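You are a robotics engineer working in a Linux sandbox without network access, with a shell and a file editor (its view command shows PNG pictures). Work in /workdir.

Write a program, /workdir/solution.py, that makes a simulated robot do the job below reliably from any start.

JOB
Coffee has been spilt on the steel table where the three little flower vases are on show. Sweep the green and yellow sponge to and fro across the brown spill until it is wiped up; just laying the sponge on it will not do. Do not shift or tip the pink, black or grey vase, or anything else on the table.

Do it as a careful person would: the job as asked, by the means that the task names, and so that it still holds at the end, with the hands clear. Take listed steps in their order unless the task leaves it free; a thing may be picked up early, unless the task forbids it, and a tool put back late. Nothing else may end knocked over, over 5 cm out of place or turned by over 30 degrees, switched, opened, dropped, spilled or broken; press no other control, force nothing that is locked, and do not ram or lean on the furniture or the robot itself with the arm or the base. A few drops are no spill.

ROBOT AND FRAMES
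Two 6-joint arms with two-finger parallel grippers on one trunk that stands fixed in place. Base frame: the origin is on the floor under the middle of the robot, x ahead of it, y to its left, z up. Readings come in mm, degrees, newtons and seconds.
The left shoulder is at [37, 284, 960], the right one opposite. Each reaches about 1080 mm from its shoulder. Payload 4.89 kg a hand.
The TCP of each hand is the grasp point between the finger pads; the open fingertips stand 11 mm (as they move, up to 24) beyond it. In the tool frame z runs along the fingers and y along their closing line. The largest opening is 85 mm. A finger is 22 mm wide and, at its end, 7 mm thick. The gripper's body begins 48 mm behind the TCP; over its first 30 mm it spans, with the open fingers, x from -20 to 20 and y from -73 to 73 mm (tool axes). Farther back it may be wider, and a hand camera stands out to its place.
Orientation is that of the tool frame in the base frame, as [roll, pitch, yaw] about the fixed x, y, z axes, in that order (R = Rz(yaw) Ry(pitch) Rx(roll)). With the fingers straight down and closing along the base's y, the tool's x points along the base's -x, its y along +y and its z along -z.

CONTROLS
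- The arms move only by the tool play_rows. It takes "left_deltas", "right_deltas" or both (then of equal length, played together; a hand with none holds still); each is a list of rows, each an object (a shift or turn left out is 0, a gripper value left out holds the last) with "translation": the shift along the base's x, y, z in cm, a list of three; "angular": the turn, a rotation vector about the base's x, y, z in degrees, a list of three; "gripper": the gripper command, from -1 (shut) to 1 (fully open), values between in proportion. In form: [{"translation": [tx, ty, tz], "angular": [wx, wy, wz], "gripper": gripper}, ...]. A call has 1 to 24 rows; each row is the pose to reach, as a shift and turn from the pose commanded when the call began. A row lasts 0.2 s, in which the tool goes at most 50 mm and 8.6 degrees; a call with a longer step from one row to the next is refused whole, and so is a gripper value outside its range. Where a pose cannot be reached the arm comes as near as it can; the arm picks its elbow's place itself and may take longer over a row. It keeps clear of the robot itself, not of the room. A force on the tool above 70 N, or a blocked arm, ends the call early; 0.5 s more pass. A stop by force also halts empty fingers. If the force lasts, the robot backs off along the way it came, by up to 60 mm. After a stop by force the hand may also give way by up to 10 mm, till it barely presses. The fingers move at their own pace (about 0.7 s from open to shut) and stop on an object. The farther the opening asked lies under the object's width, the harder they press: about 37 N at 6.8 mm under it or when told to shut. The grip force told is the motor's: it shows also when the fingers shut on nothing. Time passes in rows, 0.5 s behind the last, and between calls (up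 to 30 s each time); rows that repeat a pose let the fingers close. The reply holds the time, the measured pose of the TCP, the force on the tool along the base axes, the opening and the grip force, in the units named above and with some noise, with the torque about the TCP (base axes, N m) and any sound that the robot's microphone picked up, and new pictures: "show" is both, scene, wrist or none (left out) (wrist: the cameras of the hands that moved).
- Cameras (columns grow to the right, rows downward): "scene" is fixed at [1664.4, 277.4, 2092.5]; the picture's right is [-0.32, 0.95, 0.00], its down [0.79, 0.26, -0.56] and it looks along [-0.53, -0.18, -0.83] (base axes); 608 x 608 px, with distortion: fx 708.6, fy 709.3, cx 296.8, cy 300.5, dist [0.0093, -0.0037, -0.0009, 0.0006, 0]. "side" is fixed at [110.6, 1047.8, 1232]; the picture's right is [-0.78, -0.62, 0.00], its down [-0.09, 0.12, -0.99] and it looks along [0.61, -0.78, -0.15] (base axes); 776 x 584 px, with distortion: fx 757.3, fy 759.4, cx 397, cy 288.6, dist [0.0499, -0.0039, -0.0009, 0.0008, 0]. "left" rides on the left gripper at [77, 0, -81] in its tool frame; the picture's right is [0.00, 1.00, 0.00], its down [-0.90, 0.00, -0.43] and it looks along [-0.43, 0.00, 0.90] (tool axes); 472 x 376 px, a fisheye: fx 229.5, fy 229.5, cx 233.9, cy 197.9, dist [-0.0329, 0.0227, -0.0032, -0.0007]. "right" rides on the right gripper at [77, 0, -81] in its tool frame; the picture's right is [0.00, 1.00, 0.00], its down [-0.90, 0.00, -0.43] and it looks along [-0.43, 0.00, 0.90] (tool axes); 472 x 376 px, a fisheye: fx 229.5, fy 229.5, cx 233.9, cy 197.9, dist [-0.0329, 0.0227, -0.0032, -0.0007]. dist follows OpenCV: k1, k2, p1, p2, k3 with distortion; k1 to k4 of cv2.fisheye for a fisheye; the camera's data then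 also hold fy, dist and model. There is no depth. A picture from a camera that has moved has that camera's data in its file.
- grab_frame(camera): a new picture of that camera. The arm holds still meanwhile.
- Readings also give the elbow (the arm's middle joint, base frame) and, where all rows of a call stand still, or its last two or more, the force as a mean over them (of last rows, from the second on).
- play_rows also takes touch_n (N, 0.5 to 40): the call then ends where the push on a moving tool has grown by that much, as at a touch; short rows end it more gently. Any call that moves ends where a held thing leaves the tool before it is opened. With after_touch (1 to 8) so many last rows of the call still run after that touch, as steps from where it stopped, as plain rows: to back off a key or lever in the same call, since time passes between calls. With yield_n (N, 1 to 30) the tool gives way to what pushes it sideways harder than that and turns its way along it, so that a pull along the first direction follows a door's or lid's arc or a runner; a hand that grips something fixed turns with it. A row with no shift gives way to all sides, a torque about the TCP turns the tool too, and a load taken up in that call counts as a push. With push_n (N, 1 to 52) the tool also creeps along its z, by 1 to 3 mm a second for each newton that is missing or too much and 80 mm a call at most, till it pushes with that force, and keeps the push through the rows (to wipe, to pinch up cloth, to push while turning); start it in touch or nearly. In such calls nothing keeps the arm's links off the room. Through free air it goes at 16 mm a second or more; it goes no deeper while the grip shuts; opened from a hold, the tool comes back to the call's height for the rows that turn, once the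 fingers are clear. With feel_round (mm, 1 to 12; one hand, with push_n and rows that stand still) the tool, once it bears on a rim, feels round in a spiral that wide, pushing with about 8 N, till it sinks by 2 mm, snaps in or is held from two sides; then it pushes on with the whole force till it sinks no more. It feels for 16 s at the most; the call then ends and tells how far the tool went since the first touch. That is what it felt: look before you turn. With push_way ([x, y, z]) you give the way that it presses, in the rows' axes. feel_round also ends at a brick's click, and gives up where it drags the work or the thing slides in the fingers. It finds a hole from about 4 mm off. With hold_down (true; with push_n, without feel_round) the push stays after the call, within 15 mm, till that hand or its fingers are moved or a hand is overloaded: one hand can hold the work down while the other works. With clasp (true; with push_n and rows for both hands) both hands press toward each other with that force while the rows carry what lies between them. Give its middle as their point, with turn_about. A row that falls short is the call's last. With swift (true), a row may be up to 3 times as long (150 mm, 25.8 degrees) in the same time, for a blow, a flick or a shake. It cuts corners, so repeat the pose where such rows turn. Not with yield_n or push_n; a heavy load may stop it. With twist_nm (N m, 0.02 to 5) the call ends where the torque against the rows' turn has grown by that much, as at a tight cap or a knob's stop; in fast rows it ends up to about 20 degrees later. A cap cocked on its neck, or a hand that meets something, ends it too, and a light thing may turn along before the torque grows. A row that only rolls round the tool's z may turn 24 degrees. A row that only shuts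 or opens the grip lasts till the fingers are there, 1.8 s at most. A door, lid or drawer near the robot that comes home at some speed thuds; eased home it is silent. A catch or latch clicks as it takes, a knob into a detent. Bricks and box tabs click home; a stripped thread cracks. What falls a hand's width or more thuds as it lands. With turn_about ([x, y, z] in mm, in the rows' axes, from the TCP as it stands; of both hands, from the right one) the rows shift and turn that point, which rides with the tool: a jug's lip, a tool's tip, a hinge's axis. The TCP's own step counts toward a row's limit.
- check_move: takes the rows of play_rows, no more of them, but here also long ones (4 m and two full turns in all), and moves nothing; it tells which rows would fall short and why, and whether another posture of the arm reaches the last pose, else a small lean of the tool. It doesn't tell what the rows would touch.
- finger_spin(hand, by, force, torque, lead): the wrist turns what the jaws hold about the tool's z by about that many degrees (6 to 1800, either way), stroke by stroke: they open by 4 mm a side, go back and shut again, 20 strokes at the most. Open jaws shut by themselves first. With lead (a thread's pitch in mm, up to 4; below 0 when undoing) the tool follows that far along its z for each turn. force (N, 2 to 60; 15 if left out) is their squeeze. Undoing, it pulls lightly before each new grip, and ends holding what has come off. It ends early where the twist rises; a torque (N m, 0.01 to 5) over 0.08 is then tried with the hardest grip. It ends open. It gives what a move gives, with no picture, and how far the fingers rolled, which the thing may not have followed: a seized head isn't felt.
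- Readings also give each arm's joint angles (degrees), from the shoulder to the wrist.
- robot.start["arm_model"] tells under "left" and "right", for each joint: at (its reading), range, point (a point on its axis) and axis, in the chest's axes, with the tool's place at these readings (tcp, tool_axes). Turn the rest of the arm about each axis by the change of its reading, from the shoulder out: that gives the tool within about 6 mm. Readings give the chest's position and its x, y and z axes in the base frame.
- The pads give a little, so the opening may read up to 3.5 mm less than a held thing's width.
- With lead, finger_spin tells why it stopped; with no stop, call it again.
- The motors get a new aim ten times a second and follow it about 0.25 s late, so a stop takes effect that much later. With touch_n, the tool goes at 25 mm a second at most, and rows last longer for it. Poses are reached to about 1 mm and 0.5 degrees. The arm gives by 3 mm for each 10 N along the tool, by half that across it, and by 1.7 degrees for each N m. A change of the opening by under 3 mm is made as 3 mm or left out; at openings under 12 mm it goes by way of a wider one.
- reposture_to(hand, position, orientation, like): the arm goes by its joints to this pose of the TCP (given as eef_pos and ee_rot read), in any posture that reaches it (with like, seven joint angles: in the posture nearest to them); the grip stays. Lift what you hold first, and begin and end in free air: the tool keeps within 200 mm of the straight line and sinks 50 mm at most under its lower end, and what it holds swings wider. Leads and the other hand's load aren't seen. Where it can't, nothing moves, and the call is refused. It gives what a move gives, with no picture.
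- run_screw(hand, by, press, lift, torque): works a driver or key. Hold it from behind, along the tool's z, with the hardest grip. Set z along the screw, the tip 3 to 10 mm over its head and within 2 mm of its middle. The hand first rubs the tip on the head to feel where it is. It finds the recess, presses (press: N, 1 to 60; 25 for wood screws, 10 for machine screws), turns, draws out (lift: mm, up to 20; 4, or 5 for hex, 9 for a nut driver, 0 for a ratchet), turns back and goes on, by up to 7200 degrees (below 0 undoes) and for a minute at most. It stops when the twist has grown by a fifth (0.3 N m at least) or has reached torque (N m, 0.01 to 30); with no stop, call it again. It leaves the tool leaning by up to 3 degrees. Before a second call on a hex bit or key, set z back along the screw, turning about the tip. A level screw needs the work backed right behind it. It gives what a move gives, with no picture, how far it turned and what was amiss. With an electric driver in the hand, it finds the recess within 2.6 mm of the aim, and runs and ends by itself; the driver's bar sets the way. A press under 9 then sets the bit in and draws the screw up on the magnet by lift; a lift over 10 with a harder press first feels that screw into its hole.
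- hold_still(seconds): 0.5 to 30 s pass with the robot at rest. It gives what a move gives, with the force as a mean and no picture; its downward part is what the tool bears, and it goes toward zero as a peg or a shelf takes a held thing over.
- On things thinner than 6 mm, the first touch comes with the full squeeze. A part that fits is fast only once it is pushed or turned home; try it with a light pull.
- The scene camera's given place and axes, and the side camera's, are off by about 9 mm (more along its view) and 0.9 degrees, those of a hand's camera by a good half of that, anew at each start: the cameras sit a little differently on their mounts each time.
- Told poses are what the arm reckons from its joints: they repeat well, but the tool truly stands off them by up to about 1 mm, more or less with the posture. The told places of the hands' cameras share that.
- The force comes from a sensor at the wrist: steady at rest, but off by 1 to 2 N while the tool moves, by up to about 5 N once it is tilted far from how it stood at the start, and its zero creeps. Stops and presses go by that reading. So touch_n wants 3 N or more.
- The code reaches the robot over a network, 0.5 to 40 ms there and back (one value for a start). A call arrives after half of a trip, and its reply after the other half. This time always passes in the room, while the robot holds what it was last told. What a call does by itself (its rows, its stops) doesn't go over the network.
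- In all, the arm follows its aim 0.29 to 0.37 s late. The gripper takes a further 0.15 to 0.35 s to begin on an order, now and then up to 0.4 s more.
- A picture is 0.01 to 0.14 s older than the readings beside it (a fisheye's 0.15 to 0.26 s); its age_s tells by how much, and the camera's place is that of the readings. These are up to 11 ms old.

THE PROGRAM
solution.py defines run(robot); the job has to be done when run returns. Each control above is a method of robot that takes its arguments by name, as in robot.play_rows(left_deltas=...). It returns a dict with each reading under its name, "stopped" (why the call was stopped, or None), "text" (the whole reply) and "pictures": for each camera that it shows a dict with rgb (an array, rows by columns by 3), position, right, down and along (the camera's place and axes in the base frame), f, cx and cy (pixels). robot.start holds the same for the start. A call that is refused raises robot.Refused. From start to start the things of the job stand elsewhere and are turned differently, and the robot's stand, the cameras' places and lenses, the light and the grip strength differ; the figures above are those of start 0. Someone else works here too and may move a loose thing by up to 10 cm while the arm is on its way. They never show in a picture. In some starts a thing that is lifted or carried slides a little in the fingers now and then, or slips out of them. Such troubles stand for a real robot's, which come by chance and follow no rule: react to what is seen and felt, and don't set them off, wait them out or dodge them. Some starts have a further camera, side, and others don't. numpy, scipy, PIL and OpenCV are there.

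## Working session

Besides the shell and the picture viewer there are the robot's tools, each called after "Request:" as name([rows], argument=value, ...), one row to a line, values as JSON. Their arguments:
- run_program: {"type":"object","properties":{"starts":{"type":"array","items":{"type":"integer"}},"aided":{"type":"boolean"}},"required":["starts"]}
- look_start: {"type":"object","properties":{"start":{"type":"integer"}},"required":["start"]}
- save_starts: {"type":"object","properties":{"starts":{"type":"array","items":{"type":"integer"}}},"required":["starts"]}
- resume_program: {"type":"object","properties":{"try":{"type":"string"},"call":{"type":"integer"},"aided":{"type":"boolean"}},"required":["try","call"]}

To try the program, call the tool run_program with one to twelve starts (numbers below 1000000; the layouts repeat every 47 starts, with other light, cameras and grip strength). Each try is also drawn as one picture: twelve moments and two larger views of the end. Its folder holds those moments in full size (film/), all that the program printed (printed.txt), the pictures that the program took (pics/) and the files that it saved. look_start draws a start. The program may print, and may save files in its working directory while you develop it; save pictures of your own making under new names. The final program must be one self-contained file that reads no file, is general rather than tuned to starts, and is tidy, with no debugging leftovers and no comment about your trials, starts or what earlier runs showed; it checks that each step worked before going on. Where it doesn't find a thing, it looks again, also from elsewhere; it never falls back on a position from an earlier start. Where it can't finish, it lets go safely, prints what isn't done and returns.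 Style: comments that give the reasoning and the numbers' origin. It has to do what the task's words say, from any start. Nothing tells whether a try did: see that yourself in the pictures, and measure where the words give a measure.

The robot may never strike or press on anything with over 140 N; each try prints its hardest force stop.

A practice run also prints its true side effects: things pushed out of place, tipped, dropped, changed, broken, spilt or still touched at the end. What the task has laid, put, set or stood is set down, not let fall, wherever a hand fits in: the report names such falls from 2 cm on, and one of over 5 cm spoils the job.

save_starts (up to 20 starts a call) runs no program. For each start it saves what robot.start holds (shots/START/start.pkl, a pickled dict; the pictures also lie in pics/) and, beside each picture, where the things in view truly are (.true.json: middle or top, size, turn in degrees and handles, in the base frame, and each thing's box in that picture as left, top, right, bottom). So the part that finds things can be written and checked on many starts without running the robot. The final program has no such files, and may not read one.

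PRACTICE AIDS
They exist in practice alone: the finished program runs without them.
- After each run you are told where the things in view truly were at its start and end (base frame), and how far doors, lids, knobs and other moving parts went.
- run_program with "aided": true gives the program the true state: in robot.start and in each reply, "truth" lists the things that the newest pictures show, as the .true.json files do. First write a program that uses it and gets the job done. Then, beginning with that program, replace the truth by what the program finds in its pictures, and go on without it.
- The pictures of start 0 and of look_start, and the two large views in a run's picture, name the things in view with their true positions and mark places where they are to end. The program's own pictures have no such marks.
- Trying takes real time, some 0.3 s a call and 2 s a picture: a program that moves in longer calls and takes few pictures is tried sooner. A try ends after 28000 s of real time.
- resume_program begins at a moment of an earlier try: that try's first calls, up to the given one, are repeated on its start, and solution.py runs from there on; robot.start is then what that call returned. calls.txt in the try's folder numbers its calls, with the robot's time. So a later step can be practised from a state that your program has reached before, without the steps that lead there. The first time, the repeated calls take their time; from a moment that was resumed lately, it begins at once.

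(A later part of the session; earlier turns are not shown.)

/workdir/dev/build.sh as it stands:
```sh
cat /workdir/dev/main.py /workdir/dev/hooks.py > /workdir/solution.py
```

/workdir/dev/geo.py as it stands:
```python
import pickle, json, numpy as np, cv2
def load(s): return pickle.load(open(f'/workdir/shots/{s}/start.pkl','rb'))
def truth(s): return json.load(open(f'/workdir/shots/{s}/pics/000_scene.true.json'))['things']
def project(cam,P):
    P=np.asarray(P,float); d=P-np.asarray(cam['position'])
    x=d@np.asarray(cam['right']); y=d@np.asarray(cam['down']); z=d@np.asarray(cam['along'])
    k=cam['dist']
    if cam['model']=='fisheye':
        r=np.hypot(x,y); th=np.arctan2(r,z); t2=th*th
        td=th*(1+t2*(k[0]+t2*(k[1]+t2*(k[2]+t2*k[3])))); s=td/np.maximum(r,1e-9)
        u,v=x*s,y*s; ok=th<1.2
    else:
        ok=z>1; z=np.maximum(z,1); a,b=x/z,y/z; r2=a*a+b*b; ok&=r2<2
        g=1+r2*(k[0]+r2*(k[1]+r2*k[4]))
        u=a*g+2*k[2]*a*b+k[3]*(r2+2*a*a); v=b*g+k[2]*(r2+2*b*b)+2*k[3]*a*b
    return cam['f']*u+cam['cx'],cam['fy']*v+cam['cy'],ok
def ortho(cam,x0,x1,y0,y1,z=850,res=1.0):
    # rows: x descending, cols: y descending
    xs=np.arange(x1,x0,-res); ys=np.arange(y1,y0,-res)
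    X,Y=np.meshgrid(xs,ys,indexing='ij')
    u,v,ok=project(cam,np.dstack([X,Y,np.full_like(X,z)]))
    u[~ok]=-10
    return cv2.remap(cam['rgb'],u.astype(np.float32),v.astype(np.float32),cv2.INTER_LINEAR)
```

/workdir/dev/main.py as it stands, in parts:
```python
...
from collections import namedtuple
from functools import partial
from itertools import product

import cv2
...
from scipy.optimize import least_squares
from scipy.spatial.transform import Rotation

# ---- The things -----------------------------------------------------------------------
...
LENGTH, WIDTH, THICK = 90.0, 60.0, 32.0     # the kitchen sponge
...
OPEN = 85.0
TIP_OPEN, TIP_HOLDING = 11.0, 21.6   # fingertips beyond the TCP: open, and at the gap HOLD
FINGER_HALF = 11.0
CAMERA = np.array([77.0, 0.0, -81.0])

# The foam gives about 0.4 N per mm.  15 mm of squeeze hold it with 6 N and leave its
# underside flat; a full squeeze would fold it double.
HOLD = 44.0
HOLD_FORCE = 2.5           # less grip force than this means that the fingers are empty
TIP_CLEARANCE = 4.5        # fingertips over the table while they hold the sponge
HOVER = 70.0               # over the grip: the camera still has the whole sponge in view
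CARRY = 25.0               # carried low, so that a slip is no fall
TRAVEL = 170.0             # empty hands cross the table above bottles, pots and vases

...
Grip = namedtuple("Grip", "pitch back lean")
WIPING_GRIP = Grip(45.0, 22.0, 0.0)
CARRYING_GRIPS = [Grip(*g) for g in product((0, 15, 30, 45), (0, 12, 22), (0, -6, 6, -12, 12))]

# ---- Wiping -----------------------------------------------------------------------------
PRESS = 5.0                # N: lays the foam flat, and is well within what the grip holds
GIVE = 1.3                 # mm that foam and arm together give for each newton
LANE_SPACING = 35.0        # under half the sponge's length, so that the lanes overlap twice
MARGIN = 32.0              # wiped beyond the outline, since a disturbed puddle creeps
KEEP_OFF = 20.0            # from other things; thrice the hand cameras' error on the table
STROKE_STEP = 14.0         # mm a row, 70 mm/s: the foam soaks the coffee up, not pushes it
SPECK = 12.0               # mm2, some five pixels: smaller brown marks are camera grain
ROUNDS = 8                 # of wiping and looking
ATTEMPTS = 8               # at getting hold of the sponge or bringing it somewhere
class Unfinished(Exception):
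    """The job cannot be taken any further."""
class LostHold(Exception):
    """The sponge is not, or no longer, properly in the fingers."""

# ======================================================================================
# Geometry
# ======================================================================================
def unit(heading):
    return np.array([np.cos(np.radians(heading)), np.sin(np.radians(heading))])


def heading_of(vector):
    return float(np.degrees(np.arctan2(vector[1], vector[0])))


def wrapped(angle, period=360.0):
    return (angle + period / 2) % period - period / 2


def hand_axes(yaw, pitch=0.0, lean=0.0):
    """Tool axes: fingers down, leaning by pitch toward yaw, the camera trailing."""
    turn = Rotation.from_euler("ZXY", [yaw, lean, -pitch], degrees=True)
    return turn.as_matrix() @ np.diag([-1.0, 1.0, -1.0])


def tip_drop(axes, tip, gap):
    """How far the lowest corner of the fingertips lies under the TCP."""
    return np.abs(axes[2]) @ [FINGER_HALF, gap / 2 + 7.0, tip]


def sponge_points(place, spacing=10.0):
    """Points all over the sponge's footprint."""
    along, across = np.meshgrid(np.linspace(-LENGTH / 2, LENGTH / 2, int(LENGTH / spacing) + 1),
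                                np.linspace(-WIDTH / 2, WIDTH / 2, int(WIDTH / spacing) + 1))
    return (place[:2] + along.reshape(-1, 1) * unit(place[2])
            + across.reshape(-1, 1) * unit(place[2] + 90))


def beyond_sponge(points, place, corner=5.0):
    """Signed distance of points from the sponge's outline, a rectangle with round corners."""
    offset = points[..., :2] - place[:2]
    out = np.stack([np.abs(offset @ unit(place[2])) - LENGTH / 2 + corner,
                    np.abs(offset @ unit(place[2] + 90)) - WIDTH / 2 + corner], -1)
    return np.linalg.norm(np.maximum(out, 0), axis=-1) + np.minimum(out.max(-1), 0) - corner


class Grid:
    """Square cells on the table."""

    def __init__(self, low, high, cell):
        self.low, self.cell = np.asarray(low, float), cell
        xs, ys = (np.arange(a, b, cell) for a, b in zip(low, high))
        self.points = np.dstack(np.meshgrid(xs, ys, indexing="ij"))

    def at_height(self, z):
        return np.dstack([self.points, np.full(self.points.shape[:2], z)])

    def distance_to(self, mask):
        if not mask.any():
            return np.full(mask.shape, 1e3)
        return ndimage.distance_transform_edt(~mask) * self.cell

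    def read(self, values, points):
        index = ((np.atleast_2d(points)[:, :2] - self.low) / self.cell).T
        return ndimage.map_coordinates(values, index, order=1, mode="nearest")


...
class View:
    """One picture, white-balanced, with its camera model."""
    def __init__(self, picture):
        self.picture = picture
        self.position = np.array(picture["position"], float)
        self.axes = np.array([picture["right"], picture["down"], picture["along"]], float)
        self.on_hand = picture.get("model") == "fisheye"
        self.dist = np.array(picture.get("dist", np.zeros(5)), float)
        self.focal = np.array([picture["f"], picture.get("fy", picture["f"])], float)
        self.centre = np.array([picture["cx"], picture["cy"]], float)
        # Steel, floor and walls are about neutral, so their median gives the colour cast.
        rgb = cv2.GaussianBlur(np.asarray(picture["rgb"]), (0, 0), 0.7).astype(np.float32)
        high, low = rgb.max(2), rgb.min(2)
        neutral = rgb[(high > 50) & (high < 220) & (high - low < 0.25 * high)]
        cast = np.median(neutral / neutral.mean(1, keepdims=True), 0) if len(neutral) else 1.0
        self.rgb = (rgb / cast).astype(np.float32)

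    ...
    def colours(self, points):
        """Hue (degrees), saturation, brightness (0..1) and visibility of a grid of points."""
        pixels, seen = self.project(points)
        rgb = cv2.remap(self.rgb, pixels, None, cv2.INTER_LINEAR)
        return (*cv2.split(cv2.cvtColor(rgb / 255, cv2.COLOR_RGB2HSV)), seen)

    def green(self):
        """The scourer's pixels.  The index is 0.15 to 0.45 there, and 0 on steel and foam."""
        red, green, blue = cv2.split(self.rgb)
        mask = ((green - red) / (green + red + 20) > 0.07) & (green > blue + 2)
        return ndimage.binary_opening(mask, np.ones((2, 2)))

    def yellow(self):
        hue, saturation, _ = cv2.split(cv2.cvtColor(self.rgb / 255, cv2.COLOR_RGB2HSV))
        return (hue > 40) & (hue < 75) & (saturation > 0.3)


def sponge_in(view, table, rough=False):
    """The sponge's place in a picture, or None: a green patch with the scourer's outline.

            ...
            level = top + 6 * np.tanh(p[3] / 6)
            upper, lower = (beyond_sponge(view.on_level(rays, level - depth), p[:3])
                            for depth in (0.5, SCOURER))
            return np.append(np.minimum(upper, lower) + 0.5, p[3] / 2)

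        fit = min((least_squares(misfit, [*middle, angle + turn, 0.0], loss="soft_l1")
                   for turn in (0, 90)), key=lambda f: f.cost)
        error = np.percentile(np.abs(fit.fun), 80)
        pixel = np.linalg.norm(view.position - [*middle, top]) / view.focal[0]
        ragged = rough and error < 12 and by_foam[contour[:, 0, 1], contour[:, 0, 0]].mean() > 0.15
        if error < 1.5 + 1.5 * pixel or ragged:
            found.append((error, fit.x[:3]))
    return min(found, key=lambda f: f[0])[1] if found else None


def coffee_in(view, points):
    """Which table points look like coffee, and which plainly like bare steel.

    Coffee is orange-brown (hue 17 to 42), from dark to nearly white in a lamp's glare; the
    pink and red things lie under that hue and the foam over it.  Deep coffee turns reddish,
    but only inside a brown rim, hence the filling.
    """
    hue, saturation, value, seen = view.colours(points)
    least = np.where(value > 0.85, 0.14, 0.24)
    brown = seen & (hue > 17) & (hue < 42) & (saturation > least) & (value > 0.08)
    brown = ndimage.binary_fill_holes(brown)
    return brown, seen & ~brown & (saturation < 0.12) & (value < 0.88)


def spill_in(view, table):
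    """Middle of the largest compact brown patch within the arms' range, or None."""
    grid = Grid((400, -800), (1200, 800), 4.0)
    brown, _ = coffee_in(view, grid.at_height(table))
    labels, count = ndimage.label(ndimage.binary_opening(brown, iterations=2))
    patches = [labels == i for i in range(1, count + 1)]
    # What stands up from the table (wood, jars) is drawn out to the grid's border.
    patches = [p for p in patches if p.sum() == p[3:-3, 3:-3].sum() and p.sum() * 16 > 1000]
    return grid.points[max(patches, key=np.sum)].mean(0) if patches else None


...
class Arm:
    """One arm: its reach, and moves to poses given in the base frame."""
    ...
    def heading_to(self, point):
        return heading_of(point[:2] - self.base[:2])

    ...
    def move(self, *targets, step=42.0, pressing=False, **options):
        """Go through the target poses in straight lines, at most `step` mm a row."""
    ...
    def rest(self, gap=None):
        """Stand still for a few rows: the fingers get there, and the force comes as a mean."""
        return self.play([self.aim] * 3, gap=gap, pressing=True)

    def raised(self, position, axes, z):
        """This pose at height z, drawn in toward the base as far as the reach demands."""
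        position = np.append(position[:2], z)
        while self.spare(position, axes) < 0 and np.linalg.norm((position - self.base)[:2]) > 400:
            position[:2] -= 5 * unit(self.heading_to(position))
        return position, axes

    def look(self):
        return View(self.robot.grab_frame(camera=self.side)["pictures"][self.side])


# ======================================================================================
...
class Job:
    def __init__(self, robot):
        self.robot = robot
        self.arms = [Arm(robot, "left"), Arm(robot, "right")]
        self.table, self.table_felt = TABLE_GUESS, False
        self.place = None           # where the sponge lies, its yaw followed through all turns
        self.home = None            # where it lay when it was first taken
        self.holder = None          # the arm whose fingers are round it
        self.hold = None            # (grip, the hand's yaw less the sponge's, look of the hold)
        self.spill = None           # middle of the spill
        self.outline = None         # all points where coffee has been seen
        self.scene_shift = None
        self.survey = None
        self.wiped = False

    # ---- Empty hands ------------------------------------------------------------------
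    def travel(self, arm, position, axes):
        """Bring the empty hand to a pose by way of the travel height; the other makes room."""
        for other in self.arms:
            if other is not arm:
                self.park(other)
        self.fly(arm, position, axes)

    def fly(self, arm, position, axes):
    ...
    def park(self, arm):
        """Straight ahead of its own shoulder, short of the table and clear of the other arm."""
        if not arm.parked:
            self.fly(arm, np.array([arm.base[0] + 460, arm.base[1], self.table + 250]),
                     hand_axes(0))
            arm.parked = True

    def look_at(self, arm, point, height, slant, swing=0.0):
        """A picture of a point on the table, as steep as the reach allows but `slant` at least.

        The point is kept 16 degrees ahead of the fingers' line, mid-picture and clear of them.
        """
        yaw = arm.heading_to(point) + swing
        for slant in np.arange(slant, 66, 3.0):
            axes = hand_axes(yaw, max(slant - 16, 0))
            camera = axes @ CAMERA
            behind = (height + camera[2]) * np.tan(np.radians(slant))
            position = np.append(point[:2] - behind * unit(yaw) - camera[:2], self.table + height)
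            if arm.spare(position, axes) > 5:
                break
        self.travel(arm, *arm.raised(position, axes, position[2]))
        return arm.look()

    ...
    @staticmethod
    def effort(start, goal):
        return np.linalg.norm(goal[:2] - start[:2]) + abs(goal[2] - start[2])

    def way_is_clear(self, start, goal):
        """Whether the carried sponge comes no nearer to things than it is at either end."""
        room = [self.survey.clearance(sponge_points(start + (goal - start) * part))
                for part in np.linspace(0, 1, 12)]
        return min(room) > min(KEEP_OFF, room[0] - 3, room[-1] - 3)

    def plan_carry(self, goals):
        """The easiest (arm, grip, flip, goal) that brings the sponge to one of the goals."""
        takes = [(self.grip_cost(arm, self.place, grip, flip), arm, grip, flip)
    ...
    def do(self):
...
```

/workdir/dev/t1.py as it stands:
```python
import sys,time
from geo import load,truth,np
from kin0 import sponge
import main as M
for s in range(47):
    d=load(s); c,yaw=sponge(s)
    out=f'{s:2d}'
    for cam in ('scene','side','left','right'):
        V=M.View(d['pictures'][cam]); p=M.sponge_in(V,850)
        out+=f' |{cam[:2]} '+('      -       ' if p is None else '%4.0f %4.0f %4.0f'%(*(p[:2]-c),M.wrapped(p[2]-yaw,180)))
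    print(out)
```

```bash
cd /workdir; cp dev/main.py dev/main_v1.py; python - <<'EOF'
import re
s=open('dev/main.py').read()
def sub(old,new):
    global s
    assert s.count(old)==1,(s.count(old),old)
    s=s.replace(old,new)
def between(a,b,new):
    global s
    i=s.index(a); j=s.index(b,i)
    s=s[:i]+new+s[j:]

sub('''from functools import partial
from itertools import product
''','''from itertools import chain, product
''')
sub('''from scipy.spatial.transform import Rotation
''','''from scipy.spatial import cKDTree
from scipy.spatial.transform import Rotation
''')
sub('TRAVEL = 170.0             # empty hands cross the table above bottles, pots and vases',
    'TRAVEL = 220.0             # empty hands cross the table above a bud vase and its flower')
sub('MARGIN = 32.0              # wiped beyond the outline, since a disturbed puddle creeps',
    'MARGIN = 40.0              # wiped beyond the outline, since a disturbed puddle creeps')
sub("KEEP_OFF = 20.0            # from other things; thrice the hand cameras' error on the table",
    "KEEP_OFF = 30.0            # from other things, whose mapped outline may be 15 mm too small")
sub('''SPECK = 12.0 ''','''STRAY = 2 * MARGIN         # the sponge cannot have pushed coffee farther from the outline
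SPECK = 12.0 ''')

sub('''class Grid:
''','''def patches_of(mask, least):
    """The mask's connected patches of at least so many cells, the largest first."""
    labels, _ = ndimage.label(mask)
    sizes = np.bincount(labels.ravel())[1:]
    return [labels == i + 1 for i in np.argsort(-sizes) if sizes[i] >= least]


class Grid:
''')
sub('''    def read(self, values, points):
''','''    def near(self, points, distance):
        """The cells within this distance of any of the points."""
        return cKDTree(points).query(self.points, distance_upper_bound=distance)[0] <= distance

    def without_specks(self, mask, area):
        return sum(patches_of(mask, area / self.cell ** 2), np.zeros_like(mask))

    def read(self, values, points):
''')
sub("        self.picture = picture\n","")

between('    def green(self):','    def yellow(self):','''    def green(self):
        """The scourer's pixels: patches that are plainly green somewhere and faintly all over.

        The index is 0 on steel and foam and over 0.15 on the scourer, but half that where
        the scourer is soiled or seen at a slant.
        """
        red, green, blue = cv2.split(self.rgb)
        index = np.where(green > blue + 2, (green - red) / (green + red + 20), 0)
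        core, extent = (ndimage.binary_opening(index > least, np.ones((3, 3)))
                        for least in (0.07, 0.045))
        return ndimage.binary_propagation(core, mask=extent)

''')
sub('''        pixel = np.linalg.norm(view.position - [*middle, top]) / view.focal[0]
''','''        away = view.position - [*middle, top]
        pixel = away @ away / away[2] / view.focal[0]       # its length on the sponge's top
''')
sub("        if error < 1.5 + 1.5 * pixel or ragged:","        if error < min(2 + 1.5 * pixel, 8) or ragged:")

between('def spill_in(view, table):','''# ======================================================================================
# Moving''','''def spill_in(view, table, rough=False):
    """Middle of the largest compact brown patch within the arms' range, or None.

    For a rough find a part will do (glare may hide the rest), else it takes a palm's worth.
    """
    grid = Grid((400, -800), (1200, 800), 4.0)
    brown, _ = coffee_in(view, grid.at_height(table))
    least = (1000 if rough else 3000) / grid.cell ** 2
    for patch in patches_of(ndimage.binary_opening(brown, iterations=2), least):
        # What stands up from the table (wood, jars) is drawn out to the grid's border.
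        if patch.sum() == patch[3:-3, 3:-3].sum():
            return grid.points[patch].mean(0)
    return None


def coffee_spots(views, middle, table, outline=None):
    """Table points, 1.5 mm apart, where the views agree that there is coffee.

    The steel mirrors everything, but a mirror image falls elsewhere on the table for each
    camera.  Brown things that stand on the table do not, so only the spill itself counts:
    at first the largest patch, and later what lies in and around its outline.
    """
    grid = Grid(middle - 220, middle + 220, 1.5)
    brown, bare = zip(*(coffee_in(view, grid.at_height(table)) for view in views))
    near = [grid.distance_to(b) < 8 for b in brown]            # the cameras differ by that
    votes = np.sum(near, 0)
    denials = np.sum([b & ~n for b, n in zip(bare, near)], 0)
    coffee = np.any(brown, 0) & (votes >= 2) & (votes > denials)
    if outline is None:
        return grid.points[sum(patches_of(coffee, 1)[:1], np.zeros_like(coffee))]
    return grid.points[grid.without_specks(coffee, SPECK) & grid.near(outline, STRAY)]


class Obstacles:
    """Where coloured things stand round the spill.

    A thing stands where every view shows its colour at three heights or more.  Deep coffee
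    and crossing mirror images can pass that test too, so points known to be free are left out.
    """

    def __init__(self, views, middle, table, free):
        self.grid = Grid(middle - (500, 800), middle + (300, 500), 4.0)
        levels = 0
        for height in range(10, 125, 10):
            shown, agreed = 0, True
            for view in views:
                hue, saturation, value, seen = view.colours(self.grid.at_height(table + height))
                coloured = (saturation > 0.22) & (value > 0.1) & ((hue < 19) | (hue > 190))
                shown, agreed = shown + seen, agreed & (coloured | ~seen)
            levels = levels + (agreed & (shown >= 2))
        # Nothing that stands here covers less than a fingernail, 150 mm2.
        things = self.grid.without_specks((levels >= 3) & ~self.grid.near(free, 12), 150)
        self.distances = self.grid.distance_to(things)

    def distance(self, points):
        return self.grid.read(self.distances, points)


''')

between('        self.place = None           # where','    # ---- Empty hands','''        self.place = None           # where the sponge lies, its yaw followed through all turns
        self.trail = []             # the places where it was taken; the first is its home
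        self.hold = None            # the Hold on it, from when the fingers go down round it
        self.spill = None           # middle of the spill
        self.outline = None         # all points where coffee has been seen
        self.spots = None           # those of the last look
        self.obstacles = None

''')
sub('''WIPING_GRIP = Grip''','''WIPING_GRIP = Grip''')
sub('''# ---- Wiping -----------------------------------------------------------------------------
''','''# A hold: an arm with a grip; flip is 0 or 180, for the end of the sponge that it comes from.
Hold = namedtuple("Hold", "arm grip flip")

# ---- Wiping -----------------------------------------------------------------------------
''')

i=s.index('    def look_at(self, arm, point, height')
s=s[:i]+'''    def look_at(self, arm, point, slant=12.0, swing=0.0):
        """A picture of a point on the table, as steep as the reach allows but `slant` at least.

        The point is kept 16 degrees ahead of the fingers' line, mid-picture and clear of them.
        `swing` takes the hand round it, outward from the robot.
        """
        yaw = arm.heading_to(point) - swing * arm.mirror[1]
        for slant in np.arange(slant, 66, 3.0):
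            axes = hand_axes(yaw, max(slant - 16, 0))
            camera = axes @ CAMERA
            behind = (TRAVEL + camera[2]) * np.tan(np.radians(slant))
            position = np.append(point[:2] - behind * unit(yaw) - camera[:2], self.table + TRAVEL)
            if arm.spare(position, axes) > 5:
                break
        self.travel(arm, *arm.raised(position, axes, position[2]))
        return self.view(arm.side)

    def view(self, camera):
        return View(self.robot.grab_frame(camera=camera)["pictures"][camera])

    def nearest(self, point):
        return min(self.arms, key=lambda arm: np.linalg.norm(point[:2] - arm.base[:2]))

    # ---- Looking ----------------------------------------------------------------------
    def overviews(self):
        """Pictures of the table: from the fixed cameras, then from the hands all along it."""
        for name in ("scene", "side"):
            if name in self.robot.start["pictures"]:
                for arm in self.arms:
                    self.park(arm)
                yield self.view(name)
        for y, x in product((0, -300, 300, -600, 600), (800, 1000)):
            point = np.array([x, y], float)
            yield self.look_at(self.nearest(point), point, 30)

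    def find(self, detect, what, last=None, arm=None):
        """Measure something from near with a hand's camera: where it was, else where it shows.

        The fixed cameras' mounts put them off by up to 50 mm on the table, so they only hint.
        """
        hints = (detect(view, self.table, rough=True) for view in self.overviews())
        for hint in chain([last], hints):
            if hint is None:
                continue
            for looker, swing in ((arm or self.nearest(hint), 0), (self.nearest(hint), 30)):
                seen = detect(self.look_at(looker, hint, swing=swing), self.table)
                if seen is not None:
                    return seen
        raise Unfinished(f"{what} was not found")

    def locate_sponge(self, arm=None):
        seen = self.find(sponge_in, "the sponge", self.place, arm)
        if self.place is not None:
            # A picture cannot tell the sponge's ends apart; its last place can.
            seen[2] = self.place[2] + wrapped(seen[2] - self.place[2], 180)
        self.place = seen

    def look_over_table(self):
        """Map the coffee and the things round it, from four sides that span 110 degrees."""
        views = [self.look_at(arm, self.spill, slant, swing)
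                 for arm in self.arms[::-1] for slant, swing in ((30, 0), (45, 35))]
        spots = coffee_spots(views, self.spill, self.table, self.outline)
        if self.outline is None:
            if not len(spots):
                raise Unfinished("the spill could not be made out from near")
            self.outline = spots
        free = np.vstack([self.outline, *map(sponge_points, self.trail)])
        self.obstacles = Obstacles(views, self.spill, self.table, free)
        if self.trail:
            # Soiled foam and the shadow at a vase's foot are brown as well.
            spots = spots[(beyond_sponge(spots, self.place) > 25)
                          & (self.obstacles.distance(spots) > 15)]
            self.outline = np.vstack([self.outline, spots])
        self.spots = spots
        print(f"coffee seen: {len(spots) * 1.5 ** 2:.0f} mm2")

    # ---- Planning ---------------------------------------------------------------------
    def hand_pose(self, hold, place, lift=0.0):
        """The tool's pose when it holds the sponge at this place, `lift` over the table."""
        yaw = place[2] + hold.flip
        axes = hand_axes(yaw, hold.grip.pitch, hold.grip.lean)
        z = self.table + TIP_CLEARANCE + tip_drop(axes, TIP_HOLDING, HOLD) + lift
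        return np.append(place[:2] - hold.grip.back * unit(yaw), z), axes

    def spare(self, hold, place, lift=0.0):
        return hold.arm.spare(*self.hand_pose(hold, place, lift))

    def room(self, hold, place):
        """How far the sponge, the open fingers, the camera and the wrist are from other things."""
        position, axes = self.hand_pose(hold, place)
        hand = self.obstacles.distance(position + HAND_BALLS[:, :3] @ axes.T) - HAND_BALLS[:, 3]
        return min(hand.min(), self.obstacles.distance(sponge_points(place)).min())

    def cost(self, hold, place):
        """How awkward a hold is at this place, or infinity where it cannot be had."""
        grip, yaw = hold.grip, wrapped(place[2] + hold.flip)
        # The hand comes from the robot's side, never from among the things beyond.
        if abs(wrapped(yaw - hold.arm.heading_to(place))) > 100 or (grip.pitch and abs(yaw) > 92):
            return np.inf
        spare = min(self.spare(hold, place, lift) for lift in (0, CARRY + 15))
        if spare < 0:
            return np.inf
        cramped = max(KEEP_OFF - self.room(hold, place), 0)
        return (0.4 * grip.pitch + 0.5 * grip.back + 4 * abs(grip.lean)
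                + max(25 - spare, 0) + 5 * cramped)

    def wiping_hold(self, place):
        """The hold for wiping on a sponge at this place, or None where it cannot be had."""
        arm = self.nearest(self.spill)
        turn = wrapped(place[2] - arm.heading_to(place))
        hold = Hold(arm, WIPING_GRIP, 0.0 if abs(turn) < 90 else 180.0)
        usable = (abs(wrapped(turn, 180)) < 65 and np.isfinite(self.cost(hold, place))
                  and self.room(hold, place) > KEEP_OFF / 2)
        return hold if usable else None

    def is_free(self, place):
        """Whether the sponge can lie here: off other things, and not hiding any of the spill."""
        return (self.obstacles.distance(sponge_points(place)).min() > 1.5 * KEEP_OFF
                and beyond_sponge(self.outline[::5], place).min() > 1.5 * MARGIN)

    def resting_places(self):
        """Free places where the wiping arm can take the sponge, the nearest first.

        None lies nearer to the robot than the sponge or the spill did: so far there is table.
        """
        wiper = self.nearest(self.spill)
        front = min(self.outline[:, 0].min(), *(p[0] for p in [self.place, *self.trail]))
        places = []
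        for x, y, turn in product(np.arange(front, self.spill[0], 30),
                                  self.spill[1] + np.arange(-330, 331, 30), (-30, 0, 30)):
            yaw = wiper.heading_to(np.array([x, y])) + turn
            place = np.array([x, y, self.place[2] + wrapped(yaw - self.place[2], 180)])
            hold = self.wiping_hold(place)
            # 25 mm of spare reach allow for the sponge not landing just there.
            if hold is not None and self.is_free(place) and self.spare(hold, place) > 25:
                places.append(place)
        return sorted(places, key=lambda place: effort(self.place, place))

    def route(self, hold, start, goal):
        """Places that lead to the goal, no nearer to things than KEEP_OFF or than either end is.

        The way is straight, or else the farther end is left or entered from the robot's side.
        Returns None where neither will do.
        """
        least = min(KEEP_OFF, self.room(hold, start), self.room(hold, goal)) - 4
        near, far = sorted((start, goal), key=lambda place: place[0])
        middle, corner = (start + goal) / 2, np.array([near[0], far[1], far[2]])
        for bend in (0.0, 0.5, 1.0):
            via = middle + bend * (corner - middle)
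            way = steps(start, via, 20) + steps(via, goal, 20)
            if all(self.room(hold, place) >= least for place in way):
                return way
        return None

    def plan_carry(self, goals):
        """The easiest (hold, goal) that brings the sponge to one of the goals, or None."""
        holds = [Hold(*h) for h in product(self.arms, CARRYING_GRIPS, (0.0, 180.0))]
        takes = sorted(((self.cost(h, self.place), h) for h in holds), key=lambda t: t[0])
        best, best_cost = None, np.inf
        for goal in goals:
            way = 0.2 * effort(self.place, goal)
            for taking, hold in takes:
                if taking + way >= best_cost:
                    break
                total = max(taking, self.cost(hold, goal)) + way
                if total < best_cost and self.route(hold, self.place, goal) is not None:
                    best, best_cost = (hold, goal), total
        return best

    def plan_lanes(self, hold):
        """Strokes across the coffee as lists of places, the lane nearest to the robot first.

        The sponge points away from the arm, for reach, and sweeps sideways, so that the drag
        bears on the fingers' faces.  A lane bends back where reach or room runs out.
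        """
        heading = hold.arm.heading_to(self.spots.mean(0))
        ahead, aside = unit(heading), unit(heading + 90)
        yaw = self.place[2] + wrapped(heading - hold.flip - self.place[2])
        depth, side = self.spots @ ahead, self.spots @ aside

        def settle(u, v):
            for back in np.arange(0, LANE_SPACING + 10, 2.0):
                place = np.append((u - back) * ahead + v * aside, yaw)
                if self.spare(hold, place) >= 0 and self.room(hold, place) >= KEEP_OFF:
                    return place
            return None

        near, far = depth.min() - MARGIN + LENGTH / 2, depth.max() + MARGIN - LENGTH / 2
        if far < near:
            near = far = (near + far) / 2
        lanes = []
        for u in np.linspace(near, far, 1 + int(np.ceil((far - near) / LANE_SPACING))):
            met = side[np.abs(depth - u) < LENGTH / 2]
            if not len(met):
                continue
            # At least a sponge's width of stroke, and the margin beyond the coffee.
            middle = (met.min() + met.max()) / 2
            half = max(np.ptp(met) / 2 + MARGIN - WIDTH / 2, WIDTH / 2)
            count = 1 + int(np.ceil(2 * half / STROKE_STEP))
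            lane = [settle(u, v) for v in np.linspace(middle - half, middle + half, count)]
            for usable in patches_of([place is not None for place in lane], 2)[:1]:
                lanes.append(list(compress(lane, usable)))
        return lanes

    def landing(self, hold, first):
        """A place short of the first lane to come down on: foam pressed into a puddle splashes."""
        landing = first
        for back in np.arange(10, 100, 10.0):
            place = first - np.append(back * unit(first[2] + hold.flip), 0)
            if beyond_sponge(self.spots, landing).min() > 0 or self.room(hold, place) < KEEP_OFF:
                break
            landing = place
        return landing

    # ---- Handling the sponge ----------------------------------------------------------
    def line_up(self, hold):
        """Hover over the sponge and check its place: someone may have moved it meanwhile."""
        position, axes = self.hand_pose(hold, self.place, HOVER)
        self.travel(hold.arm, *hold.arm.raised(position, axes, position[2]))
        seen = sponge_in(self.view(hold.arm.side), self.table, rough=True)
        if seen is None:
            raise LostHold("the sponge is not under the hand")
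        ahead, aside = unit(self.place[2]), unit(self.place[2] + 90)
        shift, turn = seen[:2] - self.place[:2], wrapped(seen[2] - self.place[2], 180)
        if abs(shift @ ahead) > 24 or abs(shift @ aside) > 16 or abs(turn) > 8:
            self.place = self.place + (*shift, turn)
            raise LostHold("the sponge has moved")
        # This slanted view is the better one sideways, and only as good lengthwise.
        self.place = self.place + (*(shift - ahead * (shift @ ahead) / 2), 0)

    def take(self, hold):
        """Grip the sponge where it lies.  Raises LostHold if it is not there or not caught."""
        arm = hold.arm
        self.line_up(hold)
        position, axes = self.hand_pose(hold, self.place)
        drop = tip_drop(axes, TIP_OPEN, OPEN)
        self.hold, self.mark = hold, None
        if arm.move((np.append(position[:2], self.table + THICK + drop + 12), axes), step=15):
            raise LostHold("the hand was stopped above the sponge")

        # Down round it by feel.  The first time the open fingertips go on to the table.
        bottom = position[2] if self.table_felt else self.table + drop - 15
        touched = arm.move((np.append(position[:2], bottom), axes), step=4, touch_n=4)
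        level = arm.pose()[0][2] - drop
        if touched and (self.table_felt or level > self.table + THICK / 3):
            raise LostHold("a finger met something on the way down")
        if not self.table_felt:
            if not touched:
                raise LostHold("no table was felt beside the sponge")
            self.table, self.table_felt = level, True
            arm.move(self.hand_pose(hold, self.place, 4), step=10)
            arm.move(self.hand_pose(hold, self.place), step=10)

        arm.rest(gap=HOLD)
        arm.rest()
        self.mark = scourer_mark(self.view(arm.side))
        if arm.read("finger_force") < HOLD_FORCE or self.mark is None:
            raise LostHold("the fingers closed on nothing")
        self.trail.append(self.place)

    def check_hold(self, stopped=None, look=False):
        """Raise LostHold if a move was cut short, or the sponge has gone or slid."""
        arm = self.hold.arm
        if stopped:
            raise LostHold(stopped)
        if arm.read("finger_force") < HOLD_FORCE:
            raise LostHold("the grip force is gone")
        if look:
            # 25 pixels are some 8 mm at the sponge's near end.
            mark = scourer_mark(self.view(arm.side))
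            if mark is None or np.abs(mark - self.mark).max() > 25:
                raise LostHold("the sponge has slid in the fingers")

    def held_place(self):
        """Where the sponge is, going by the hand that holds it."""
        position, axes = self.hold.arm.pose()
        yaw = heading_of(axes[:, 1]) - 90
        return np.append(position[:2] + self.hold.grip.back * unit(yaw),
                         self.place[2] + wrapped(yaw - self.hold.flip - self.place[2]))

    def carry(self, goal, lift=0.0):
        """Lift the held sponge, bring it over the goal and lower it to `lift` over the table."""
        hold, start = self.hold, self.held_place()
        way = self.route(hold, start, goal)
        if way is None:
            raise LostHold("there is no clear way with this hold")
        self.check_hold(hold.arm.move(self.hand_pose(hold, start, CARRY), step=10))
        self.check_hold(hold.arm.move(*(self.hand_pose(hold, p, CARRY) for p in way), step=24))
        self.check_hold(hold.arm.move(self.hand_pose(hold, goal, lift), step=8))

    def release(self):
        """Set down what the hand holds, if anything, open it and lift it off."""
        if self.hold is None:
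            return
        arm = self.hold.arm
        self.place = self.held_place()
        position, axes = self.hand_pose(self.hold, self.place)
        if arm.read("finger_force") >= HOLD_FORCE and arm.pose()[0][2] > position[2] + 4:
            arm.move((position, axes), step=4, touch_n=6)
        arm.rest(gap=OPEN)
        self.hold = None
        position, axes = arm.pose()
        arm.move(arm.raised(position, axes, position[2] + 40), step=14)

    def relocate(self, plan):
        hold, goal = plan
        print(f"{hold.arm.side} hand moves the sponge from {self.place.round()} to {goal.round()}")
        self.take(hold)
        self.carry(goal)
        self.release()

    def recover(self, trouble):
        print(f"taking the sponge anew: {trouble}")
        self.release()
        self.locate_sponge()

    # ---- Wiping -----------------------------------------------------------------------
    def bear_down(self, place, lift, zero):
        """The height at which the sponge presses with PRESS newtons, found from `lift` on."""
        arm = self.hold.arm
        for _ in range(4):
            pose = self.hand_pose(self.hold, place, lift)
            self.check_hold(arm.move(*[pose] * 4, step=6, pressing=True))
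            missing = PRESS - (arm.read("contact_force")[2] - zero)
            tips = TIP_CLEARANCE + lift + arm.pose()[0][2] - pose[0][2]
            lower = min(missing * GIVE, tips - 2.0)         # the fingertips stay off the steel
            if abs(lower) < 1.0:
                break
            lift -= np.clip(lower, -4, 4)
        if missing > PRESS - 1.5:
            raise LostHold("the sponge does not bear on the table")
        return lift

    def wipe(self, lanes):
        """Sweep each lane to and fro, outward and then back: a pass leaves a third of the film."""
        hold, arm = self.hold, self.hold.arm
        here = self.landing(hold, lanes[0][0])
        self.carry(here, lift=12.0)
        arm.rest()
        zero = arm.read("contact_force")[2]
        lift = self.bear_down(here, 0.0, zero)
        self.check_hold(look=True)
        for lane in lanes + lanes[::-1]:
            if effort(here, lane[-1]) < effort(here, lane[0]):
                lane = lane[::-1]
            approach = self.route(hold, here, lane[0])
            if approach is None:
                continue
            way = [self.hand_pose(hold, place, lift) for place in approach + lane[1:] + lane[-2::-1]]
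            self.check_hold(arm.move(*way, step=STROKE_STEP + 1, pressing=True))
            here = lane[0]
            if abs(arm.read("contact_force")[2] - zero - PRESS) > PRESS / 2:
                lift = self.bear_down(here, lift, zero)
            self.check_hold(look=True)

    def wipe_once(self):
        """Get the sponge into the wiping hand, wipe what was seen, and lay the sponge aside."""
        self.locate_sponge()
        for _ in range(ATTEMPTS):
            try:
                hold = self.wiping_hold(self.place)
                lanes = [] if hold is None else self.plan_lanes(hold)
                if hold is not None and not lanes:
                    raise Unfinished("the coffee that is left is out of reach")
                if hold is None or self.route(hold, self.place, self.landing(hold, lanes[0][0])) is None:
                    plan = self.plan_carry(self.resting_places())
                    if plan is None:
                        raise Unfinished("the sponge lies where no hand can take it")
                    self.relocate(plan)
                    self.locate_sponge(self.nearest(self.spill))
                    continue
                aside = [self.place] if self.is_free(self.place) else self.resting_places()
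                self.take(hold)
                self.wipe(lanes)
                self.carry(aside[0] if aside else self.place)
                self.release()
                return
            except LostHold as trouble:
                self.recover(trouble)
        raise Unfinished("the sponge could not be held")

    def clean(self):
        """Wipe and look again until no coffee is seen."""
        self.spill = self.find(spill_in, "the spill")
        self.look_over_table()
        self.spill = self.spots.mean(0)
        for _ in range(ROUNDS):
            self.wipe_once()
            self.look_over_table()
            if not len(self.spots):
                return
        raise Unfinished("some coffee is left")

    def put_back(self):
        """Return the sponge to within half of what counts as out of place (50 mm, 30 degrees)."""
        self.release()
        if not self.trail:
            return
        self.locate_sponge()
        for _ in range(ATTEMPTS):
            goals = [np.append(p[:2], self.place[2] + wrapped(p[2] - self.place[2])) for p in self.trail]
            off = goals[0] - self.place
            if np.linalg.norm(off[:2]) < 25 and abs(off[2]) < 15:
                return
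            # Where no one hold reaches from here to its home, it goes back the way it came.
            plan = next(filter(None, (self.plan_carry([goal]) for goal in goals)), None)
            if plan is None:
                break
            try:
                self.relocate(plan)
                self.locate_sponge()
            except LostHold as trouble:
                self.recover(trouble)
        raise Unfinished("the sponge could not be put back")

    def withdraw(self):
        self.release()
        for arm in self.arms:
            self.park(arm)


def run(robot):
    job = Job(robot)
    for step, outcome in ((job.clean, "the coffee is wiped up"),
                          (job.put_back, "the sponge lies in its place"),
                          (job.withdraw, "the hands are clear")):
        try:
            step()
            print(outcome)
        except (Unfinished, robot.Refused) as reason:
            print(f"not done: {reason}")
'''
sub("from itertools import chain, product","from itertools import chain, compress, product")
sub('''
    def look(self):
        return View(self.robot.grab_frame(camera=self.side)["pictures"][self.side])
''','')
sub('''CAMERA = np.array([77.0, 0.0, -81.0])
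''','''CAMERA = np.array([77.0, 0.0, -81.0])
# Balls (x, y, z, radius; tool axes) round the open fingers, their links, camera and body.
HAND_BALLS = np.array([(0, 44, 0, 8), (0, -44, 0, 8), (0, 55, -60, 18), (0, -55, -60, 18),
                       (85, 0, -90, 20), (0, 0, -100, 45), (0, 0, -200, 50)], float)
''')
sub('''def sponge_points(place''','''def effort(start, goal):
    """The way between two places, a degree counting as a millimetre (a corner's travel)."""
    return np.linalg.norm(goal[:2] - start[:2]) + abs(goal[2] - start[2])


def steps(start, goal, length):
    """Evenly spaced places after the start, up to the goal."""
    return list(np.linspace(start, goal, 1 + int(np.ceil(effort(start, goal) / length)))[1:])


def sponge_points(place''')
sub('''def coffee_in(view, points):''','''def scourer_mark(view):
    """Middle and width (pixels) of the held sponge's scourer in the hand's picture, or None."""
    for patch in patches_of(view.green(), 300)[:1]:
        rows, columns = np.nonzero(patch)
        return np.array([columns.mean(), rows.mean(), np.ptp(columns)])
    return None


def coffee_in(view, points):''')
sub('''        self.spill = None           # middle of the spill
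''','''        self.mark = None            # how that hold looked at first
        self.spill = None           # middle of the spill
''')
open('dev/main.py','w').write(s)
EOF
cat > dev/hooks.py <<'EOF'


# ---------------- development hooks ----------------
import pickle as _pk, sys as _sys
_n=[0]
_log=open('log.txt','w')
_print=print
def _L(*a): _print(*a,file=_log,flush=True)
def print(*a): _print(*a); _L(*a)
_play=Arm.play
def _logged(self,poses,gap=None,pressing=False,**o):
    out=_play(self,poses,gap=gap,pressing=pressing,**o); r=self.reply; d=self.side
    f=_sys._getframe(1); names=[]
    while f and len(names)<3:
        if f.f_code.co_name not in('move','rest','fly','travel'): names.append(f.f_code.co_name)
        f=f.f_back
    err=np.array(r[d+'_eef_pos'])-poses[-1][0]
    _L(f"  . {r['t']:6.1f} {d[0]} {'<'.join(names[:2]):26s} n{len(poses):2d} {r[d+'_eef_pos']} {[round(a) for a in r[d+'_ee_rot']]} e{err.round(1).tolist()} F{r[d+'_contact_force']} g{r[d+'_finger_gap']}/{r[d+'_finger_force']} el{r[d+'_joint angles'][3]:.0f}",out or '')
    return out
Arm.play=_logged
_vi=View.__init__
def _vinit(self,p): _vi(self,p); self.picture=p
View.__init__=_vinit
_oi=Obstacles.__init__
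def _oinit(self,views,middle,table,free):
    _oi(self,views,middle,table,free)
    _pk.dump(dict(pics=[v.picture for v in views],middle=middle,table=table,free=free),open(f'survey{_n[0]}.pkl','wb')); _n[0]+=1
Obstacles.__init__=_oinit
_sp=sponge_in
def sponge_in(view,table,rough=False):
    p=_sp(view,table,rough); _L('  sponge_in',rough,view.position.round(),None if p is None else p.round(1),'table',round(table,1)); return p
_hm=scourer_mark
def scourer_mark(v):
    m=_hm(v); _L('  mark',None if m is None else m.round(0)); return m
_pl=Job.plan_lanes
def _plan(self,h):
    L=_pl(self,h); _pk.dump(L,open(f'lanes{_n[0]-1}.pkl','wb')); _L('  lanes',[(l[0].round().tolist(),l[-1].round().tolist()) for l in L]); return L
Job.plan_lanes=_plan
_tk=Job.take
def _take(self,h):
    _L('  take',h.arm.side,h.grip,h.flip,self.place.round(1)); return _tk(self,h)
Job.take=_take
EOF
cd dev; python t1.py
```

```text
 0 |sc    9  -18   -1 |si   21  -46   -6 |le   -2   -8   -1 |ri   -8    5    0
 1 |sc  -11   10    0 |si  -11  -49   -5 |le       -        |ri  -18  -19   83
 2 |sc   22   -4    1 |si   -4   -7    2 |le   -3  -13   -1 |ri    6    2   -0
 3 |sc  -14   22    1 |si  -13    8   -0 |le       -        |ri   14    7   -0
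 4 |sc   10   -9    0 |si   -4   -0    1 |le    3   -9    1 |ri    2  -10    0
 5 |sc   -9   18    0 |si       -        |le    4   -9   -1 |ri    1    1   -2
 6 |sc   11    8   -1 |si   17  -23   -2 |le   -0    4   -1 |ri       -       
 7 |sc   11   14    0 |si    9  -64    1 |le   -9   -5   -1 |ri   -2    1   -0
 8 |sc  -10  -11    2 |si  -17   -7    2 |le   -6   -4   -0 |ri       -       
 9 |sc   -4  -10   -1 |si    0  -17   -1 |le   -2    0    0 |ri   -2   -2   -0
10 |sc    6    8    1 |si   -4    5   -0 |le   -5   -0    0 |ri   -1   -5    1
11 |sc  -16   -4    2 |si  -16   -4   -0 |le       -        |ri       -       
12 |sc   -2  -32    2 |si    7   -0    0 |le   -1   -3   -1 |ri   -7   -3   -1
13 |sc   -5   15   -0 |si   14  -38   -0 |le   15  -20   -1 |ri    5    3   -1
14 |sc  -10   14   -1 |si   30  -31   -1 |le       -        |ri    4    7    1
15 |sc   16   -1   -1 |si   -4   -1    2 |le   -1    5    0 |ri   -2   -1   -1
16 |sc    0  -11    2 |si    5   -7   -0 |le  -11  -10    0 |ri   -7    1    0
17 |sc   -6  -18   -0 |si  -21   -8    0 |le  -41  -14   -6 |ri    4  -10   -5
18 |sc    6  -19   -1 |si   14  -26    2 |le   -0    3   -0 |ri   -6   -2   -1
19 |sc  -29    9    1 |si   -2    1    1 |le   11  -15    0 |ri   -2    5   -1
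20 |sc    1  -12    0 |si    3   17    0 |le    4  -26   -1 |ri   -4   -1   -1
21 |sc   10    5   -1 |si    6  -19   -1 |le       -        |ri    4    2    0
22 |sc   12   16    0 |si   -4   -1   -0 |le       -        |ri   10    0   -0
23 |sc   10   17    1 |si    8   -6   -1 |le   -3   -0   -1 |ri   -4   -4    0
24 |sc  -19  -15   -0 |si   -8    9   -2 |le       -        |ri    4   -5   -2
25 |sc  -14   -4    1 |si  -17  -55    2 |le    2   -4   -1 |ri   -7   -0    0
26 |sc   13   11   -0 |si    9   -4   -0 |le    6    4   -1 |ri   10    2   -1
27 |sc   -2   41    2 |si   -4  -16    2 |le       -        |ri   12    2    0
28 |sc   13    8    0 |si   13  -43   -2 |le       -        |ri       -       
29 |sc   13    4    1 |si  -19  -13    1 |le       -        |ri    3    2   -2
30 |sc  -29  -19    0 |si   20  -27   -2 |le       -        |ri    5   -4   -0
31 |sc   15   -8   -0 |si       -        |le       -        |ri   11   -3   -0
32 |sc   -4    6   -1 |si    1  -14    0 |le   -3    2   -0 |ri       -       
33 |sc    0   11    1 |si   31   -2    2 |le    2    5    0 |ri  -11    0    1
34 |sc    4  -16   -1 |si       -        |le   -5    2   -2 |ri   -4   -3    0
35 |sc   -8   -5    0 |si  -14   -9   -1 |le       -        |ri       -       
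36 |sc   31   10    2 |si    8  -30   -2 |le       -        |ri    6    5   -1
37 |sc   11  -10   -1 |si    5   -5   -2 |le   -7   -3    0 |ri       -       
38 |sc   -2   -5   -0 |si   -6   -2   -1 |le   -3   14   -3 |ri   -6   -1    0
39 |sc   -2   -7    0 |si   26    4    9 |le   15  -24    3 |ri  -10   -3    2
40 |sc    2   -1    0 |si   -5  -24    3 |le   10   -8    2 |ri    7   -2    1
41 |sc    3   -3    0 |si    1    1   -0 |le   -6    2   -0 |ri       -       
42 |sc  -10   -5    2 |si    7  -18    0 |le   20  -12   -3 |ri   18   -6    2
43 |sc   19  -19    0 |si    9   12    1 |le   -7   -7   -2 |ri   -2   -9   -0
44 |sc   -2    4    0 |si   -1  -47   -0 |le    9  -10    1 |ri   -3    2    1
45 |sc    5    9    0 |si   -3   -7    1 |le    9    9   22 |ri   14    4   -4
46 |sc  -19   17   -2 |si   -4   -0   -0 |le       -        |ri   -8    2    1
```

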